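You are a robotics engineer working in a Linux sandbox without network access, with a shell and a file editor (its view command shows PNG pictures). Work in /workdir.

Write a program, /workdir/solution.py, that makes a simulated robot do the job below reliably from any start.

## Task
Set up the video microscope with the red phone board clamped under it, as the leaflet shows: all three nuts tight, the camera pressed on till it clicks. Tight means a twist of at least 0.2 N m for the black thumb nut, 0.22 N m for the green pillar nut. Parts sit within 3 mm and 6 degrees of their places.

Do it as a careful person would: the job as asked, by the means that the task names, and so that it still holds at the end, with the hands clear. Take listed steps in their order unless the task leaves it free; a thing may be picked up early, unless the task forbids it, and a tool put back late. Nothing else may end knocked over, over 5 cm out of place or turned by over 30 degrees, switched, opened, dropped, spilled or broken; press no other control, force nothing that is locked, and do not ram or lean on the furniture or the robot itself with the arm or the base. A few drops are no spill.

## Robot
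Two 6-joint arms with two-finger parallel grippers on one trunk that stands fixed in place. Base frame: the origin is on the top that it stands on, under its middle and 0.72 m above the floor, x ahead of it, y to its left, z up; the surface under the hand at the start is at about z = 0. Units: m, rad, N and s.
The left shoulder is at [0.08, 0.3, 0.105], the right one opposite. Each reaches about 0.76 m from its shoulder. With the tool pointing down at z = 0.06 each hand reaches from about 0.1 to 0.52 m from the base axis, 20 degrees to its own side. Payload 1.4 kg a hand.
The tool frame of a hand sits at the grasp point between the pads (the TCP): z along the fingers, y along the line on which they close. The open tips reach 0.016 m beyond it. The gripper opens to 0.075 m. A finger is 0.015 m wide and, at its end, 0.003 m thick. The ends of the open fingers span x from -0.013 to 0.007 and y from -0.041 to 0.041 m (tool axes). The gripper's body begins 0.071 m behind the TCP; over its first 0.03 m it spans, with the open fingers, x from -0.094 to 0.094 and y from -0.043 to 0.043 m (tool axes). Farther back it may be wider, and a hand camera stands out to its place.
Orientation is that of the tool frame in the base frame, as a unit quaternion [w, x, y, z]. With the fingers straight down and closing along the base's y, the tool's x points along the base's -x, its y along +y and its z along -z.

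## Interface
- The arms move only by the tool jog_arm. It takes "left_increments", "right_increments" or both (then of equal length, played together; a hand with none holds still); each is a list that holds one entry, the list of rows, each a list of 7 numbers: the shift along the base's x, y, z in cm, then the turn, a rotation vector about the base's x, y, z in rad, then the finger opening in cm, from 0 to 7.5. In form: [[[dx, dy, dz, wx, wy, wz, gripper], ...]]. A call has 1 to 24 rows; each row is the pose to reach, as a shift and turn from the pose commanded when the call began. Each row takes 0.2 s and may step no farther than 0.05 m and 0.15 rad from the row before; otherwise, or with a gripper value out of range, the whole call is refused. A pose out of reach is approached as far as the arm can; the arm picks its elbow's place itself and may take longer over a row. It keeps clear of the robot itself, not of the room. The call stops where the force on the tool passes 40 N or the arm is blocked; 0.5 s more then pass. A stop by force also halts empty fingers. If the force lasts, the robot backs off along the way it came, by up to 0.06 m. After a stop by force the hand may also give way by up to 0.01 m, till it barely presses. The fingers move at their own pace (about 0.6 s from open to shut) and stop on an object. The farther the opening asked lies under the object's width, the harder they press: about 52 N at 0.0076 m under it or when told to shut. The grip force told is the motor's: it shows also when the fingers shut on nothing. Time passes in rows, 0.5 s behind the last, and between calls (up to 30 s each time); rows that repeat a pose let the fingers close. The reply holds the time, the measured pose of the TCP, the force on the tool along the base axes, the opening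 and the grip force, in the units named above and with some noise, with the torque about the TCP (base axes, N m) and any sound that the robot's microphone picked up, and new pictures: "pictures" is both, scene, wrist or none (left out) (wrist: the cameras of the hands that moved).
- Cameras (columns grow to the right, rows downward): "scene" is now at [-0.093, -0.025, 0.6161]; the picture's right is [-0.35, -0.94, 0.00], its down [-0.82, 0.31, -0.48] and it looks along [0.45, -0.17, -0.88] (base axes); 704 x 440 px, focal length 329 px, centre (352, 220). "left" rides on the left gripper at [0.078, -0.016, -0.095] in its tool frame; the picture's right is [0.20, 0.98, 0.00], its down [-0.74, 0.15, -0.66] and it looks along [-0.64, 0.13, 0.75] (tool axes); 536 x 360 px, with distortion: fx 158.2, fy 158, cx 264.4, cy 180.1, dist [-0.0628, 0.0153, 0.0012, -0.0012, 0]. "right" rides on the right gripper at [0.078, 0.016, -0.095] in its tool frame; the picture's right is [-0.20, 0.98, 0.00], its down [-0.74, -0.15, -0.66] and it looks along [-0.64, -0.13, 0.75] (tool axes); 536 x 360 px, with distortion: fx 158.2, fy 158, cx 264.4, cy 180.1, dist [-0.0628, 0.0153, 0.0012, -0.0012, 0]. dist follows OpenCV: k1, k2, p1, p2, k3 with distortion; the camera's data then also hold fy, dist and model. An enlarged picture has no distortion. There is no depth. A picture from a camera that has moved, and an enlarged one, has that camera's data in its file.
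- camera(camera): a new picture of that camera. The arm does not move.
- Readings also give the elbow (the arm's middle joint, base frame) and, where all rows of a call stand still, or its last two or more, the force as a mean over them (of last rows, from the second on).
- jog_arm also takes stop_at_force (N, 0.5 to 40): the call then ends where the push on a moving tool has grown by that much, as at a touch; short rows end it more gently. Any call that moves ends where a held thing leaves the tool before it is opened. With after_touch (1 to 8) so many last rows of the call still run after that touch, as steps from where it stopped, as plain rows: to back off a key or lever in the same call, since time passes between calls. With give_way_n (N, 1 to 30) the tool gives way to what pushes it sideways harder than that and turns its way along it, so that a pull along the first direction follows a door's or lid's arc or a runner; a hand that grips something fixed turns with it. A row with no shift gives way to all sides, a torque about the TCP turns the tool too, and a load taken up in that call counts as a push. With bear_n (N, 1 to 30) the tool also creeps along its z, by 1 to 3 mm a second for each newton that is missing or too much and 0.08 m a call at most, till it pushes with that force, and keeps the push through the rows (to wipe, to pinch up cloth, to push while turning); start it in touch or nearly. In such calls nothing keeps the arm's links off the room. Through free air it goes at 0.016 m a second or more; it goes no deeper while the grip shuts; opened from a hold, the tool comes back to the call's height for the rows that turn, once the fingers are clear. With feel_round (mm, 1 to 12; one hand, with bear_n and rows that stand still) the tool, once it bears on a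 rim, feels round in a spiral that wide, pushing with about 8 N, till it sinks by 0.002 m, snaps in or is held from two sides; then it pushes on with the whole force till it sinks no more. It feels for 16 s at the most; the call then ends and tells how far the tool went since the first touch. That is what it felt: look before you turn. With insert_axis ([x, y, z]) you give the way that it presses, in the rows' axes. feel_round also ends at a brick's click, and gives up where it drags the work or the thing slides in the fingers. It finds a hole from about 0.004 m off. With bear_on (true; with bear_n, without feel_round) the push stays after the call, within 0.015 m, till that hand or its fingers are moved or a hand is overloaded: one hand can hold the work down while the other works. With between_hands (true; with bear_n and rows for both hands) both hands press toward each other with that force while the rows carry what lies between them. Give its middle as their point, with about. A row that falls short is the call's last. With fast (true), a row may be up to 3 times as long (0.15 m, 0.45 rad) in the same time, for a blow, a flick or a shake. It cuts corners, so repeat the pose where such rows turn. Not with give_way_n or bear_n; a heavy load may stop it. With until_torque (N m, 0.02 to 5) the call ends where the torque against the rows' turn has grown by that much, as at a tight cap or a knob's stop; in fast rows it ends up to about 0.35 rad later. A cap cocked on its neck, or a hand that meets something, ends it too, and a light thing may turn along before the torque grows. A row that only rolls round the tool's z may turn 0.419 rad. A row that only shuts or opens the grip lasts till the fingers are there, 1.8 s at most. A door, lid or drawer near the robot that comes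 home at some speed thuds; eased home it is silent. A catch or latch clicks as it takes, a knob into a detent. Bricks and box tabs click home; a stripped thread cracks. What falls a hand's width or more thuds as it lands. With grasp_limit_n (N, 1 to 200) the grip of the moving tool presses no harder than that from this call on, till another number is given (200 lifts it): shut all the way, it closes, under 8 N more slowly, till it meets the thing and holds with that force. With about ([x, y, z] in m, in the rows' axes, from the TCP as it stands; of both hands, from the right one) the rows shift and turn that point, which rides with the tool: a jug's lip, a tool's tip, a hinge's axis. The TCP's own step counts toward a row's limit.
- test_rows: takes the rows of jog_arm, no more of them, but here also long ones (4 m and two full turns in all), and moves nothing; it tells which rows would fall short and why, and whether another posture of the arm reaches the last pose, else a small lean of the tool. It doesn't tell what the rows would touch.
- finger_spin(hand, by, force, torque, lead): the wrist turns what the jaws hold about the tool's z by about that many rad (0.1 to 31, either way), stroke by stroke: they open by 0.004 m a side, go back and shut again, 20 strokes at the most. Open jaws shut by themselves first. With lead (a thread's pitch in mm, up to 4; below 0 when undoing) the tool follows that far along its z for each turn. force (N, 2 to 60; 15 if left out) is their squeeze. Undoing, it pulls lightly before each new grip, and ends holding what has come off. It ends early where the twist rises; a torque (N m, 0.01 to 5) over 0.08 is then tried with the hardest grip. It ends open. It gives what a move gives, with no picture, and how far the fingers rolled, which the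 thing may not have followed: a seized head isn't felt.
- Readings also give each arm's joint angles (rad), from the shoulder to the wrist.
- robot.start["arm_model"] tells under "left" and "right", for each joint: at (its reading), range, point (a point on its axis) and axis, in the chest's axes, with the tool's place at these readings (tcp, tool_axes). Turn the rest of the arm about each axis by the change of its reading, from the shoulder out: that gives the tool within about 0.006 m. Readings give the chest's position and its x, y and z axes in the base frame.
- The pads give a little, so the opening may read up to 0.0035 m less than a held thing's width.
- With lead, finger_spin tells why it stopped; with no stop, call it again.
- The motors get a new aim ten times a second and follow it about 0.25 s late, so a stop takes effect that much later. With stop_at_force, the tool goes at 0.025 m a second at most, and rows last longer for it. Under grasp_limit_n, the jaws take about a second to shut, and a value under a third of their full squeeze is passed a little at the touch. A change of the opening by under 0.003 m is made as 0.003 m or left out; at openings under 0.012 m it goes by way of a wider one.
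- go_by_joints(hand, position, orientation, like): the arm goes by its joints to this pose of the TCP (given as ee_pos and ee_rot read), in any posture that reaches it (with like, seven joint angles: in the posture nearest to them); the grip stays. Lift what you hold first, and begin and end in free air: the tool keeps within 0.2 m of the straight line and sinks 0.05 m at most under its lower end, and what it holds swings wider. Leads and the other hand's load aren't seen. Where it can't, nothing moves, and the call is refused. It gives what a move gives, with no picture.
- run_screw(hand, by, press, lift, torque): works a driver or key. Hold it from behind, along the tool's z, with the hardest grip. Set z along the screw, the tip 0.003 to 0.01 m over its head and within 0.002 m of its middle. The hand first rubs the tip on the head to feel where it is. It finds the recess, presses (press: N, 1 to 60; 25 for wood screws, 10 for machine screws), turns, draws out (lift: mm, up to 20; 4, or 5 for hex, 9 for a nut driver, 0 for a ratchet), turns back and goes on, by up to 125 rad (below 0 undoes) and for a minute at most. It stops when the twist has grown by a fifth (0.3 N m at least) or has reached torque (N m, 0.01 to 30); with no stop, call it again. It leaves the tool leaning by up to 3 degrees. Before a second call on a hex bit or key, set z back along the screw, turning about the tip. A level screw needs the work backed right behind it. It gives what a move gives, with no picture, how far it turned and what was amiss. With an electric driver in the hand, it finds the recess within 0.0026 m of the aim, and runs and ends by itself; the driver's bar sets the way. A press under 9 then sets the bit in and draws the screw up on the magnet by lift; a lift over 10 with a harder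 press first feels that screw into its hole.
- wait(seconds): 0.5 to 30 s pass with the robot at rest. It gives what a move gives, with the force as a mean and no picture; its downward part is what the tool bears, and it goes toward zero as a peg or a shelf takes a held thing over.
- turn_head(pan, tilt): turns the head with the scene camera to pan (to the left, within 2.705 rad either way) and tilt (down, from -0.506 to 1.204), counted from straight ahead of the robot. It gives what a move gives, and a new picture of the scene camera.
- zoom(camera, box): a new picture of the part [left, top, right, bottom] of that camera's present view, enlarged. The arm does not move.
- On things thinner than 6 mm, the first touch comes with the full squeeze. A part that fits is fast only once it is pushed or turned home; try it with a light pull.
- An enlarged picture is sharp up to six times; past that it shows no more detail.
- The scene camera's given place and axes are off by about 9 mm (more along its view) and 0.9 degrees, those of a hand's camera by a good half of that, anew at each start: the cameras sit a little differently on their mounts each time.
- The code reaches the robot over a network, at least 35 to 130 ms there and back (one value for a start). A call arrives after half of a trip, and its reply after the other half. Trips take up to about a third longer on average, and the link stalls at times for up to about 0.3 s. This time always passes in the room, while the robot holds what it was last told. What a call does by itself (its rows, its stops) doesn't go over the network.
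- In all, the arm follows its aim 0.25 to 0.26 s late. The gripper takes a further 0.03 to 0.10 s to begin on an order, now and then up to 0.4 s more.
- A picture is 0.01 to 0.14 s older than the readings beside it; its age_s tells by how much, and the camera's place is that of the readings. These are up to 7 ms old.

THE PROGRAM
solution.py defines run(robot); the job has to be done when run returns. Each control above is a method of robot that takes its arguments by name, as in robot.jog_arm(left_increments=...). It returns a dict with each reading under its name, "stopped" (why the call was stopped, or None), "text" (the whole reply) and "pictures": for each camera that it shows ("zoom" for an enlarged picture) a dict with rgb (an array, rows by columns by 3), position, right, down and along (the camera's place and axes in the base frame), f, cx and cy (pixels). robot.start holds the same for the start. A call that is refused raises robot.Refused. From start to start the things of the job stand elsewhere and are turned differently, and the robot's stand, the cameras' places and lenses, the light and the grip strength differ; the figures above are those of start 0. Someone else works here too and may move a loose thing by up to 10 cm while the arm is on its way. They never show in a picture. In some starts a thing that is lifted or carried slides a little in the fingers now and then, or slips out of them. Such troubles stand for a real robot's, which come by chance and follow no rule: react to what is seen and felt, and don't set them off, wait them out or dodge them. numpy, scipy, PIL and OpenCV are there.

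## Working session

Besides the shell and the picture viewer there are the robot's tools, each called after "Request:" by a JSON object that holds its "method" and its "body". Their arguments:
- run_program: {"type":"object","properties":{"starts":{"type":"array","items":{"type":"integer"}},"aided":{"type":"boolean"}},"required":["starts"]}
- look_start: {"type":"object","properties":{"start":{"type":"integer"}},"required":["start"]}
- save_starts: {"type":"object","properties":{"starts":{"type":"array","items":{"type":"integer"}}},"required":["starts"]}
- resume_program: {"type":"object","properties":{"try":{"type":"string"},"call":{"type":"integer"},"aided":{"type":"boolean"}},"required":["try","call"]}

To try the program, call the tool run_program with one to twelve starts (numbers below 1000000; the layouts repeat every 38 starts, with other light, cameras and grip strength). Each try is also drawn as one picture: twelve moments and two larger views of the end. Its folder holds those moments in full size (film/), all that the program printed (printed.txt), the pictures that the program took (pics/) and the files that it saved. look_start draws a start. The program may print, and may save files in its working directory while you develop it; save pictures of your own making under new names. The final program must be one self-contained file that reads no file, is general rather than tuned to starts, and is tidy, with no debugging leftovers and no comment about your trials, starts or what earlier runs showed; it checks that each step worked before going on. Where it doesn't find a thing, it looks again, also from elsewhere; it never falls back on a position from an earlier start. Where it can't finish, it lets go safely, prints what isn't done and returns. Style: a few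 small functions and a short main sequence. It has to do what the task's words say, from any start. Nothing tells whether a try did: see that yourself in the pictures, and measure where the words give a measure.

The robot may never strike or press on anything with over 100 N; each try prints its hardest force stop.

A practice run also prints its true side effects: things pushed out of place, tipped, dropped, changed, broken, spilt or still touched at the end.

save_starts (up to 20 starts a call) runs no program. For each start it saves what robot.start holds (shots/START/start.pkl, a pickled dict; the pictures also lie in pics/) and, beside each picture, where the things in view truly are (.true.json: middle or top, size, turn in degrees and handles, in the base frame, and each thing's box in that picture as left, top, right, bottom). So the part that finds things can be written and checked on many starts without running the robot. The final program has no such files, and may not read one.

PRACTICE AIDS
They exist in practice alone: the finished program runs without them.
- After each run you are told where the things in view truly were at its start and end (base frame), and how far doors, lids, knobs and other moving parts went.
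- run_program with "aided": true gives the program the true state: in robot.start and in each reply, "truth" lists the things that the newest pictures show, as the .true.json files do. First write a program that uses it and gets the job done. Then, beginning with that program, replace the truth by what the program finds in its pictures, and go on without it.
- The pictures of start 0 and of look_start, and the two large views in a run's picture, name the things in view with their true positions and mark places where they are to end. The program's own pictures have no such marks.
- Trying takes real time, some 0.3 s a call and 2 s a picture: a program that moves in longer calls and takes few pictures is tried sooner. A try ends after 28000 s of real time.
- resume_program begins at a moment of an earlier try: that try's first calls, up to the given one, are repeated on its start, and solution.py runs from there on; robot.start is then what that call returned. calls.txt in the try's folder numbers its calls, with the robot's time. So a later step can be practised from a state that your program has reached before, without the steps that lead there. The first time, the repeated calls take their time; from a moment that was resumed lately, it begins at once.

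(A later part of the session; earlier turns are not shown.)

```bash
cd /workdir; cat /tmp/fast_4.txt /tmp/fast_5.txt | cut -c1-420; cat dev/t_lie.py; cat dev/exp/dbg.py | cut -c1-260
```

```text
5 30 1 [ 274. -385.] 42s 20: thum r0t-30 VIA, lamp r0t0 VIA, focu r0t0 VIA, brac r2t40 c2.2, moni r3t0 VIA
5 30 4 [ 279. -135.] 67s 20: clam r1t40 VIA, lamp r0t0 VIA, oran r0t50k-14 VIA, moni r3t40 VIA
# t_lie.py SEED COUNT [part indices]: dry runs with a part fallen on its side
import sys; A=sys.argv[1:]; sys.argv=['x']
exec(open('/workdir/dev/t_plan.py').read())
import builtins
rng=np.random.default_rng(int(A[0])); dry()
for trial in range(int(A[1])):
    n=rng.integers(20); k=rng.choice([int(a) for a in A[2:]] or [4,6,6,8,12,13,13,13,14]); b,parts=state(n); p=parts[k]
    for q in parts[:k]: q.put(q.seat.host,q.seat.T,spread(.3,.003)); q.seated=q.found=True
    p.lose(); lie=p.lies()[-1]; org=p.T[:3,3].copy()
    for _ in range(200):
        xy=org+(b.stand.T[:3,3]-org)*rng.uniform(0,.8)+rng.normal(0,30,3)
        T=pose(xy*(1,1,0),rz(rng.uniform(0,2*PI)))@lie
        if min(s.distance(apply(inv(U)@T,p.shape.points)).min() for s,U in b.scene(p)+b.robot_bodies())>2 and b.clutter.distance(apply(T,p.shape.sketch)).min()>2: break
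    p.put(None,T,spread(.3,.003)); p.found=True; OUT=[]; t0=time.time(); D.rows=0
    try: install(b,p)
    except (Trouble,Hopeless) as t:
        near=sorted((round(o.shape.distance(apply(inv(o.T)@p.T,p.shape.points)).min()),key_of(o) or o.name) for o in b.things if o.found and o is not p)[:2]
        OUT.append('!!'+str(t)+f' near {near} clutter {b.clutter.distance(p.corners).min():.0f} picks {len(first_holds(b,p))} alone {len(picks(b,grasps(b,p),without=b.things))} stand {b.stand.T[:2,3].round()}')
    builtins.print(n,T[:2,3].round(),round(math.degrees(math.atan2(T[1,2],T[0,2]))),f'{time.time()-t0:.0f}s',', '.join(OUT),flush=True)
# ---- development instrumentation
import re, pickle, time, base64, zlib, traceback, sys
np.set_printoptions(precision=2,suppress=True,linewidth=200)
class D: fits=[]; calls=0; log=open('dbg.txt','w'); n=0; pics=True; truth={}; t=0; bench=None; last=None
def L(*a): D.log.write(f'[{D.calls} {D.t:.0f}s] '+' '.join(map(str,a))+'\n'); D.log.flush()
class Spy:
    def __init__(s,r): s.__dict__['r']=r
    def __getattr__(s,k):
        f=getattr(s.r,k)
        if not callable(f) or k=='Refused': return f
        def g(**kw):
            o=f(**kw); D.calls+=1; D.t=o.get('time',D.t)
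            if k!='zoom': D.last=o
            if D.t>globals().get('LIMIT',3000): raise RuntimeError('time limit')
            for t in o.get('truth',[]):
                c=1000*np.array(t['centre']); old=D.truth.setdefault(t['name'],[])
                if old and min(norm(c-u) for u in old)>12 and not any(a.held and key_of(a.held)==TRUTH.get(t['name'],[0])[0] for a in (D.bench.arms if D.bench else [])): L('MOVED',t['name'],c.round(),t['foot_top_z'])
                if not old or min(norm(c-u) for u in old)>12: old.append(c)
            if k!='zoom':
                odd=[l for l in o['text'].split('\n') if l.strip() and not re.match(r'(left|right)_(ee_pos|ee_rot|ft_force|torque|width|grasp_force|joint angles|elbow|mean force)|chest|head|time|stops so far|truth|taken|(left|right) joints allow',l)]
                if odd: L('TEXT',k,odd)
            return o
        return g
def overlay(view,items,others=()):
    im=np.clip(view.rgb,0,255).astype('u1')[:,:,::-1].copy()
    for k,(shape,T) in enumerate(items):
        e=Edges(view,shape,T,[it for j,it in enumerate(items) if j!=k]+list(others))
        if len(e.local)==0: continue
        px,off,w=e.peaks(T,5); good=(w*np.exp(-0.5*(off/1.3)**2)).max(1)>0.3
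        for u,g in zip(px,good): cv2.circle(im,(int(round(u[0])),int(round(u[1]))),1,(0,255,0) if g else (0,0,255),-1)
    return im
def fmt(g): return '('+' '.join(f'{v:.1f}' for v in g[:3])+' | '+' '.join(f'{math.degrees(v):.1f}' for v in g[3:])+')'
_locate=locate
def locate(view,shape,T,cov,others):
    f=_locate(view,shape,T,cov,others); D.fits.append((f,T,cov,others)); del D.fits[:-2]; return f
_see=Bench.see
_learn=Bench.learn
def learn(self,camera,thing,fit): D.used=fit; return _learn(self,camera,thing,fit)
Bench.learn=learn
def see(self,view,camera,thing,*a,**k):
    D.fits=[]; D.used=None
    ok=_see(self,view,camera,thing,*a,**k); far=len(D.fits)>1 and D.used is D.fits[1][0]; f,T,cov,others=D.fits[far]; D.n+=1
    if far: L(f'FAR #{D.n}',camera.name[0],thing.name,f'{D.fits[0][0].score:.2f}/{D.fits[0][0].count} -> {f.score:.2f}/{f.count}',fmt(gap(T,f.T)))
    L(f'see#{D.n} {camera.name[0]} {thing.name}: {"ok" if ok else "NO"} sc {f.score:.2f} n {f.count} moved',fmt(gap(T,f.T)),'sd',fmt(np.sqrt(np.diag(cov))),f'px/mm {view.scale(thing.middle):.1f}')
    if ok and camera.name and thing.name!='fingers' and view.rgb.shape[1]<1000:
        nm=lambda sh: next((k for k,v in SHAPES.items() if v is sh),None) or ('fingers',sh.solids[0].corners[:,1].min()*2-6,1.5)
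        with open('obs.pkl','ab') as fo: pickle.dump(dict(n=D.n,name=thing.name,shape=nm(thing.shape),cam=camera.name,jpg=cv2.imencode('.jpg',np.clip(view.rgb,0,255).astype('u1'),[1,95])[1],f=view.f,centre=view.centre,C=view.T,T=f.T,cov=cov,others=[(nm(sh),U) 
    if D.pics:
        im=overlay(view,[(thing.shape,f.T)],others); cv2.putText(im,f'{D.n} {thing.name} {f.score:.2f}',(4,16),0,0.55,(255,0,255),2); cv2.imwrite(f's{D.n:04d}.jpg',im,[1,85])
    return ok
Bench.see=see
_find=Survey.find
def find(self,*a,**k):
    m,f=_find(self,*a,**k); L(f'  find merit {m:.2f}',f.T[:3,3].round() if f else None); return m,f
Survey.find=find
TRUTH={'teal board cradle':('cradle',90,(0,0)),'red phone board':('board',90,(0,0)),'gold board clamp':('clamp',-90,(0,-0.5)),'black thumb nut':('thumb',0,(0,0)),'green pillar nut':('green',0,(0,0)),
'thick silver washer':('washer',0,(0,0)),'long black spacer':('long',0,(0,0)),'short orange spacer':('orange',0,(0,0)),'white ring lamp':('lamp',90,(-48.5,0)),'grey focus arm':('focus',90,(-47,0)),
'black monitor bracket':('bracket',90,(0,-64)),'black zoom lens':('lens',0,(0,0)),'blue microscope camera':('camera',0,(0,0)),'small white monitor':('monitor',90,(0,0))}
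def truth_pose(t):
    n,dy,m=TRUTH[t['name']]; R=rz(math.radians(t['yaw']+dy)); p=1000*np.array(t['centre'],float); p[2]=1000*t['foot_top_z'][0]
    return n,pose(p-R@[m[0],m[1],0],R)
def key_of(p): return next((k for k in ('holder','cradle','board','clamp','thumb','green','washer','long','orange','lamp','focus','bracket','lens','camera','monitor') if k in p.name),'')
def compare(bench,things):
    tr=[truth_pose(t) for t in bench.robot.camera(camera='scene').get('truth',[]) if t['name'] in TRUTH]
    for p in things:
        c=[T for n,T in tr if n==key_of(p)]
        if c:
            T=min(c,key=lambda T:norm(T[:3,3]-p.T[:3,3])); e=gap(T,p.T); s=2*PI/p.symmetry; e[5]=(yaw_of(p.T)-yaw_of(T)+s/2)%s-s/2; e[3:5]=0
            L('TRUTH',p.name,'at',T[:3,3].round(),'err',fmt(e))
SHAPES={k:v for k,v in globals().items() if isinstance(v,Shape)}
def save(name,state):
    import io
    class P(pickle.Pickler):
        def persistent_id(s,o):
            if isinstance(o,Spy): return 'robot'
            if isinstance(o,Shape): return next((k for k,v in SHAPES.items() if v is o),'STAND')
            if isinstance(o,dict) and hasattr(o.get('rgb'),'shape'): return ('lens',{k:(v if k!='rgb' else v.shape) for k,v in o.items()})
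            if isinstance(o,Survey): return ('none',)
            if isinstance(o,Clutter): return ('clutter',o.height.astype('u1'))
            if type(o).__module__==Bench.__module__ and False: return None
            if isinstance(o,type) and o.__module__==Bench.__module__: return ('class',o.__name__)
    f=io.BytesIO(); P(f,2).dump(state); open(f'ck_{name}_{D.calls}.z','wb').write(zlib.compress(f.getvalue())); L('CHECKPOINT',name,D.calls)
def restore(robot,blob):
    import io
    cache={}
    class U(pickle.Unpickler):
        def persistent_load(s,i):
            if i=='robot': return robot
            if isinstance(i,str): return SHAPES[i]
            if i[0]=='none': return None
            if i[0]=='class': return globals()[i[1]]
            if i[0]=='lens': return dict(i[1],rgb=np.zeros(i[1]['rgb'],'u1'))
            c=Clutter.__new__(Clutter); c.set_heights(i[1].astype(int)); return c
    bench,stand,parts=U(io.BytesIO(zlib.decompress(base64.b64decode(blob)))).load()
    class B:
        belief=Belief(); things=[]
        def add(s,t): s.things.append(t); return t
    b=B(); b.stand=b.add(Thing(b.belief,'stand',STAND)); bench.stand=stand
    for t in bench.things: t.__dict__.setdefault('seated',False); t.__dict__.setdefault('dropped',False)
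    bench.arms[1].other,bench.arms[0].other=bench.arms
    add_kit(b); bench.plan=None
    for a in bench.arms: a.foot=pose((60,300*SIDE[a.hand],0))
    for p,n in zip(parts,b.things[1:]):
        host=p.seat.host; p.pinches=n.pinches; p.failed=[]; p.seat=replace(n.seat,host=host)
        for k,v in n.__dict__.items(): p.__dict__.setdefault(k,v)
    bench.surveys=[]; keep=bench.clutter; Clutter.__init__=lambda s,_: s.set_heights(keep.height)
    return bench,stand,parts
def errs(bench):
    for a in bench.arms: L(a.hand,'joint err mrad',(a.errors[:6]*1000).round(),'sd',(1000*np.sqrt(np.diag(bench.belief.P)[a.slot][:6])).round(),'cam',a.camera.local[:3,3])
    L('head',fmt(gap(np.eye(4),bench.head.local)))

_read=Arm.read
def read(s,r):
    _read(s,r); s.force=np.array(r.get(s.hand+'_mean force',r[s.hand+'_ft_force'])); s.torque=np.array(r[s.hand+'_torque']); s.squeeze=r[s.hand+'_grasp_force']
Arm.read=read
_settle=Arm.settle
def settle(self,T,*a,**k):
    n=D.calls; r=_settle(self,T,*a,**k); L('  settle',self.hand[0],D.calls-n,'calls, miss',fmt(gap(T,self.T)),'F',self.force,'sag',(1000*self.sag).round() if self.sag.any() else ''); return r
Arm.settle=settle
_grip=Arm.grip
def grip(self,*a,**k):
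    _grip(self,*a,**k); L('  grip',a,f'width {self.width:.1f} squeeze {self.squeeze}')
Arm.grip=grip
def plan_str(part,pl): return f"{pl.arm.hand} pinch {part.pinches.index(pl.pinch)} tilt {math.degrees(math.asin(-pl.grasp[2,0])):.0f}{'s%.0f'%math.degrees(pl.skew) if pl.skew else ''} drop {pl.drop:.0f} sweep {math.degrees(pl.sweep):.0f} cost {pl.cost:.1f}"
def snap(bench,name,pts,cam=None):
    v=(cam or bench.head).zoom(pts,15); cv2.imwrite(name+'.jpg',np.clip(v.rgb,0,255).astype('u1')[:,:,::-1])
_Survey=Survey.__init__; VIEWS=[]
def _init(s,camera,view,bodies):
    _Survey(s,camera,view,bodies); b=D.bench
    if b is None or not hasattr(b.robot,'camera'): return
    VIEWS.append(dict(cam=camera.name,rgb=cv2.imencode('.jpg',np.clip(view.rgb,0,255).astype('u1')[:,:,::-1],[1,97])[1],f=view.f,centre=view.centre,T=view.told,q=[a.q for a in b.arms],truth=b.robot.camera(camera=camera.name).get('truth',[])))
    pickle.dump(VIEWS,open('views.pkl','wb'))
Survey.__init__=_init
L('WALL',time.strftime('%H:%M:%S'))
```

```bash
cd /workdir; grep -E "not where it was" runs/04[5-9]*/dbg.txt | cut -c1-150; cat /tmp/fast_4.txt /tmp/fast_5.txt | cut -c1-420
```

```text
runs/045_start1/dbg.txt:[558 1165s] TROUBLE the right thumb nut is not where it was; trying again in ['fetch', 'make_sure']
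runs/045_start11/dbg.txt:[168 273s] TROUBLE the left gold clamp is not where it was; trying again in ['fetch', 'make_sure']
runs/045_start11/dbg.txt:[258 446s] TROUBLE the left thumb nut is not where it was; trying again in ['fetch', 'make_sure']
runs/045_start11/dbg.txt:[449 832s] TROUBLE the right thumb nut is not where it was; trying again in ['fetch', 'make_sure']
runs/045_start11/dbg.txt:[454 842s] TROUBLE the right thumb nut is not where it was; trying again in ['fetch', 'make_sure']
runs/045_start11/dbg.txt:[456 848s] TROUBLE the right thumb nut is not where it was; trying again in ['fetch', 'make_sure']
runs/045_start11/dbg.txt:[461 860s] TROUBLE the right thumb nut is not where it was; trying again in ['fetch', 'make_sure']
runs/045_start11/dbg.txt:[663 1307s] TROUBLE the ring lamp is not where it was; trying again in ['fetch', 'make_sure']
runs/045_start11/dbg.txt:[700 1406s] TROUBLE the ring lamp is not where it was; trying again in ['fetch', 'make_sure']
runs/045_start18/dbg.txt:[60 104s] TROUBLE the teal cradle is not where it was; trying again in ['fetch', 'make_sure']
runs/045_start19/dbg.txt:[809 1496s] TROUBLE the monitor bracket is not where it was; trying again in ['fetch', 'make_sure']
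runs/045_start5/dbg.txt:[220 327s] TROUBLE the right gold clamp is not where it was; trying again in ['fetch', 'make_sure']
runs/045_start5/dbg.txt:[249 383s] TROUBLE the right gold clamp is not where it was; trying again in ['fetch', 'make_sure']
runs/045_start5/dbg.txt:[626 1228s] TROUBLE the orange spacer is not where it was; trying again in ['fetch', 'make_sure']
runs/048_start10/dbg.txt:[725 1340s] TROUBLE the washer is not where it was; trying again in ['fetch', 'make_sure']
runs/048_start14/dbg.txt:[492 1021s] TROUBLE the ring lamp is not where it was; trying again in ['fetch', 'make_sure']
runs/048_start5/dbg.txt:[146 216s] TROUBLE the left gold clamp is not where it was; trying again in ['fetch', 'make_sure']
runs/048_start5/dbg.txt:[156 240s] TROUBLE the left gold clamp is not where it was; trying again in ['fetch', 'make_sure']
runs/048_start5/dbg.txt:[209 324s] TROUBLE the right gold clamp is not where it was; trying again in ['fetch', 'make_sure']
runs/048_start5/dbg.txt:[503 1009s] TROUBLE the long spacer is not where it was; trying again in ['fetch', 'make_sure']
runs/048_start5/dbg.txt:[845 1616s] TROUBLE the monitor bracket is not where it was; trying again in ['fetch', 'make_sure']
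runs/048_start6/dbg.txt:[849 1632s] TROUBLE the washer is not where it was; trying again in ['fetch', 'make_sure']
runs/049_start28/dbg.txt:[600 1175s] TROUBLE the orange spacer is not where it was; trying again in ['fetch', 'make_sure']
5 30 1 [ 274. -385.] 42s 20: thum r0t-30 VIA, lamp r0t0 VIA, focu r0t0 VIA, brac r2t40 c2.2, moni r3t0 VIA
5 30 4 [ 279. -135.] 67s 20: clam r1t40 VIA, lamp r0t0 VIA, oran r0t50k-14 VIA, moni r3t40 VIA
5 30 5 [ 178. -180.] 43s 19: clam l0t0 VIA, lamp r0t0 VIA, oran r0t-20 VIA
5 30 6 [276. -88.] 86s 21: crad r0t20k14 VIA, clam l1t53k14 c3.8 VIA, lamp r0t0 VIA, focu r0t0 VIA, moni r0t50 VIA
```

```bash
cd /workdir; for f in 045_start18 048_start10 048_start14 048_start6 049_start28 048_start5; do echo == $f; grep -B4 -A8 "not where it was" runs/$f/dbg.txt | grep -E "=====|MOVED|FAR|TROUBLE|FOUND|NO " | cut -c1-170; done; grep -h "MOVED" runs/048*/dbg.txt | cut -c1-100 | head -40
```

```text
== 045_start18
[56 98s] ===== teal cradle right pinch 0 tilt 0 drop 0 sweep 0 cost 0.7  from [192.  98.   0.] cpu 0
[59 104s] MOVED teal board cradle [152. 146.   4.] [0.0, 0.007]
[60 104s] see#37 r teal cradle: NO sc 0.01 n 349 moved (-0.6 -0.9 0.3 | -0.1 0.1 0.1) sd (3.6 3.8 3.2 | 0.8 0.6 1.4) px/mm 2.5
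[60 104s] TROUBLE the teal cradle is not where it was; trying again in ['fetch', 'make_sure']
[63 106s] FOUND teal cradle [155. 146.  -0.] up 1.00 views 1
[63 106s] ===== teal cradle left pinch 0 tilt -30 drop 0 sweep 0 cost 1.3 STOPOVER [180. 210.] from [155. 146.  -0.] cpu 6
== 048_start10
[719 1318s] ===== washer right pinch 0 tilt 40 drop 0 sweep 0 cost 1.7  from [433. -68.  -0.] cpu 2
[724 1340s] MOVED thick silver washer [ 480. -116.    3.] [0.0, 0.005]
[725 1340s] see#477 r washer: NO sc 0.07 n 127 moved (-3.3 -1.2 -1.9 | -0.3 0.6 0.2) sd (2.9 2.5 2.3 | 0.5 0.6 2.9) px/mm 5.7
[725 1340s] TROUBLE the washer is not where it was; trying again in ['fetch', 'make_sure']
[728 1342s] FOUND washer [ 479. -120.   -0.] up 1.00 views 1
[728 1342s] ===== washer left pinch 0 tilt 45 drop 0 sweep 0 cost 1.0  from [ 479. -120.   -0.] cpu 2
== 048_start14
[486 1002s] ===== ring lamp right pinch 3 tilt 30 drop 0 sweep 0 cost 1.7  from [478. -48.   0.] cpu 1
[491 1021s] MOVED white ring lamp [ 472. -165.   11.] [0.0, 0.022]
[492 1021s] see#313 r ring lamp: NO sc 0.02 n 693 moved (-2.1 1.3 -0.3 | 0.2 0.2 -0.3) sd (3.3 2.8 3.0 | 0.5 0.6 1.3) px/mm 2.6
[492 1021s] TROUBLE the ring lamp is not where it was; trying again in ['fetch', 'make_sure']
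[498 1033s] FOUND ring lamp [ 492. -131.   -0.] up 1.00 views 2
[498 1033s] ===== ring lamp right pinch 3 tilt 30 drop 0 sweep 0 cost 2.3  from [ 492. -131.   -0.] cpu 1
== 048_start6
[844 1617s] TROUBLE the fingers did not shut on the washer; trying again in ['fetch', 'take_hold']
[845 1618s] ===== washer left pinch 0 tilt 40 drop 0 sweep 0 cost 1.5  from [418.  -7.   0.] cpu 2
[849 1632s] TROUBLE the washer is not where it was; trying again in ['fetch', 'make_sure']
[849 1632s] ===== washer right pinch 0 tilt 30 drop 0 sweep 0 cost 1.6  from [405.  14.  -1.] cpu 2
[861 1662s] see#499 r washer: NO sc 0.41 n 153 moved (0.3 -0.3 0.6 | -0.0 -2.1 0.1) sd (0.8 0.2 1.0 | 0.4 1.1 0.4) px/mm 6.4
[862 1662s] see#500 s washer: NO sc 0.00 n 0 moved (0.0 0.0 0.0 | 0.0 0.0 0.0) sd (2.0 1.8 1.9 | 0.5 1.2 0.6) px/mm 2.6
== 049_start28
[596 1170s] ===== orange spacer right pinch 0 tilt 20 drop 36 sweep 0 cost 1.3  from [283.   1.   0.] cpu 0
[600 1175s] see#385 r orange spacer: NO sc 0.01 n 200 moved (-0.4 -0.3 0.8 | 0.1 -0.1 0.0) sd (3.4 3.7 2.2 | 0.5 0.5 2.6) px/mm 4.2
[600 1175s] TROUBLE the orange spacer is not where it was; trying again in ['fetch', 'make_sure']
== 048_start5
[141 201s] ===== left gold clamp right pinch 0 tilt 40 drop 0 sweep 0 cost 1.2  from [336. 192.  -0.] cpu 1
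[145 216s] MOVED gold board clamp [337. 119.   4.] [0.0, 0.008]
[146 216s] see#126 r left gold clamp: NO sc 0.01 n 138 moved (-0.6 -0.2 -1.1 | -0.0 0.1 -0.3) sd (3.2 3.2 3.3 | 0.7 0.5 1.3) px/mm 4.4
[146 216s] TROUBLE the left gold clamp is not where it was; trying again in ['fetch', 'make_sure']
[149 218s] FOUND left gold clamp [337. 128.  -0.] up 1.00 views 1
[149 218s] ===== left gold clamp left pinch 0 tilt 0 drop 0 sweep 0 cost 1.6  from [337. 128.  -0.] cpu 1
[156 240s] TROUBLE the left gold clamp is not where it was; trying again in ['fetch', 'make_sure']
[156 240s] ===== left gold clamp left pinch 0 tilt 0 drop 0 sweep 0 cost 1.0  from [326. 120.  -0.] cpu 1
[165 251s] see#131 s left gold clamp: NO sc 0.00 n 0 moved (0.0 0.0 0.0 | 0.0 0.0 0.0) sd (3.5 4.3 1.1 | 0.6 0.5 1.5) px/mm 3.3
[206 313s] ===== right gold clamp right pinch 0 tilt 10 drop 0 sweep 0 cost 0.7  from [201.  11.   0.] cpu 0
[209 324s] TROUBLE the right gold clamp is not where it was; trying again in ['fetch', 'make_sure']
[209 324s] ===== right gold clamp right pinch 0 tilt 10 drop 0 sweep 0 cost 0.6  from [211.  21.  -0.] cpu 0
[498 995s] ===== long spacer left pinch 0 tilt 60 drop 24 sweep 0 cost 1.6  from [363. -30.  -0.] cpu 1
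[503 1009s] FAR #315 l long spacer 0.62/117 -> 1.00/118 (-14.9 -9.2 3.5 | -2.0 0.3 -4.6)
[503 1009s] TROUBLE the long spacer is not where it was; trying again in ['fetch', 'make_sure']
[503 1009s] ===== long spacer left pinch 0 tilt 60 drop 24 sweep 0 cost 1.6  from [351. -30.  -0.] cpu 1
[514 1025s] see#319 s long spacer: NO sc 0.03 n 9 moved (-1.7 0.2 -0.1 | 0.1 0.1 -0.2) sd (4.4 4.3 0.9 | 0.5 0.7 1.2) px/mm 3.1
[844 1616s] MOVED black monitor bracket [415. -96.  12.] [0.0, 0.024]
[845 1616s] FAR #435 l monitor bracket 0.34/264 -> 0.87/239 (6.5 -22.3 0.4 | 0.1 0.0 3.8)
[845 1616s] TROUBLE the monitor bracket is not where it was; trying again in ['fetch', 'make_sure']
[845 1616s] ===== monitor bracket left pinch 0 tilt 45 drop 0 sweep 0 cost 1.2  from [373. -35.  -2.] cpu 0
[1 2s] MOVED gold board clamp [334. -21.   4.] [0.0, 0.008]
[1 2s] MOVED black thumb nut [ 231. -180.    8.] [0.0, 0.015]
[494 995s] MOVED long black spacer [ 360. -385.   44.] [0.016, 0.071]
[538 1054s] MOVED white ring lamp [ 312. -385.   81.] [0.068, 0.094]
[584 1115s] MOVED short orange spacer [ 360. -385.  104.] [0.093, 0.114]
[1 2s] MOVED gold board clamp [525. 274.   4.] [0.0, 0.008]
[1 2s] MOVED black thumb nut [ 66. 108.   8.] [0.0, 0.015]
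[265 427s] MOVED gold board clamp [ 277. -151.   26.] [0.022, 0.03]
[521 1046s] MOVED long black spacer [360. -85.  44.] [0.016, 0.071]
[620 1186s] MOVED short orange spacer [360. -85. 104.] [0.093, 0.114]
[712 1316s] MOVED black monitor bracket [ 360. -149.  163.] [0.147, 0.179]
[724 1340s] MOVED thick silver washer [ 480. -116.    3.] [0.0, 0.005]
[850 1641s] MOVED grey focus arm [313. -84. 132.] [0.112, 0.152]
[1 2s] MOVED gold board clamp [148.  21.   4.] [0.0, 0.008]
[1 2s] MOVED black thumb nut [431. 177.   8.] [0.0, 0.015]
[540 1168s] MOVED long black spacer [360.  15.  44.] [0.016, 0.071]
[660 1348s] MOVED short orange spacer [360.  15. 104.] [0.093, 0.114]
[1 2s] MOVED gold board clamp [144. 160.   4.] [0.0, 0.008]
[1 2s] MOVED black thumb nut [424.   9.   8.] [0.0, 0.015]
[479 1001s] MOVED long black spacer [359. -85.  44.] [0.016, 0.071]
[491 1021s] MOVED white ring lamp [ 472. -165.   11.] [0.0, 0.022]
[653 1269s] MOVED grey focus arm [312. -85. 132.] [0.111, 0.154]
[1 2s] MOVED gold board clamp [430. -34.   4.] [0.0, 0.008]
[1 2s] MOVED black thumb nut [401. 246.   8.] [0.0, 0.015]
[465 898s] MOVED long black spacer [ 360. -135.   44.] [0.016, 0.071]
[509 957s] MOVED white ring lamp [ 311. -135.   81.] [0.068, 0.094]
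[604 1128s] MOVED short orange spacer [ 360. -135.  104.] [0.093, 0.114]
[1 2s] MOVED gold board clamp [268. 160.   4.] [0.0, 0.008]
[1 2s] MOVED black thumb nut [  3. -78.   8.] [0.0, 0.015]
[5 12s] MOVED red thumb nut [290. 245.   8.] [0.0, 0.015]
[145 216s] MOVED gold board clamp [337. 119.   4.] [0.0, 0.008]
[544 1087s] MOVED long black spacer [ 260. -185.   44.] [0.016, 0.071]
[587 1150s] MOVED white ring lamp [ 211. -185.   81.] [0.068, 0.094]
[660 1296s] MOVED short orange spacer [ 260. -185.  104.] [0.093, 0.114]
[844 1616s] MOVED black monitor bracket [415. -96.  12.] [0.0, 0.024]
[930 1792s] MOVED white collar [230. 245.   5.] [0.0, 0.009]
[1 2s] MOVED gold board clamp [667.  79.   4.] [0.0, 0.008]
[1 2s] MOVED black thumb nut [585. 113.   8.] [0.0, 0.015]
[606 1236s] MOVED long black spacer [360. -85.  44.] [0.016, 0.071]
[703 1379s] MOVED short orange spacer [360. -85. 104.] [0.093, 0.114]
```

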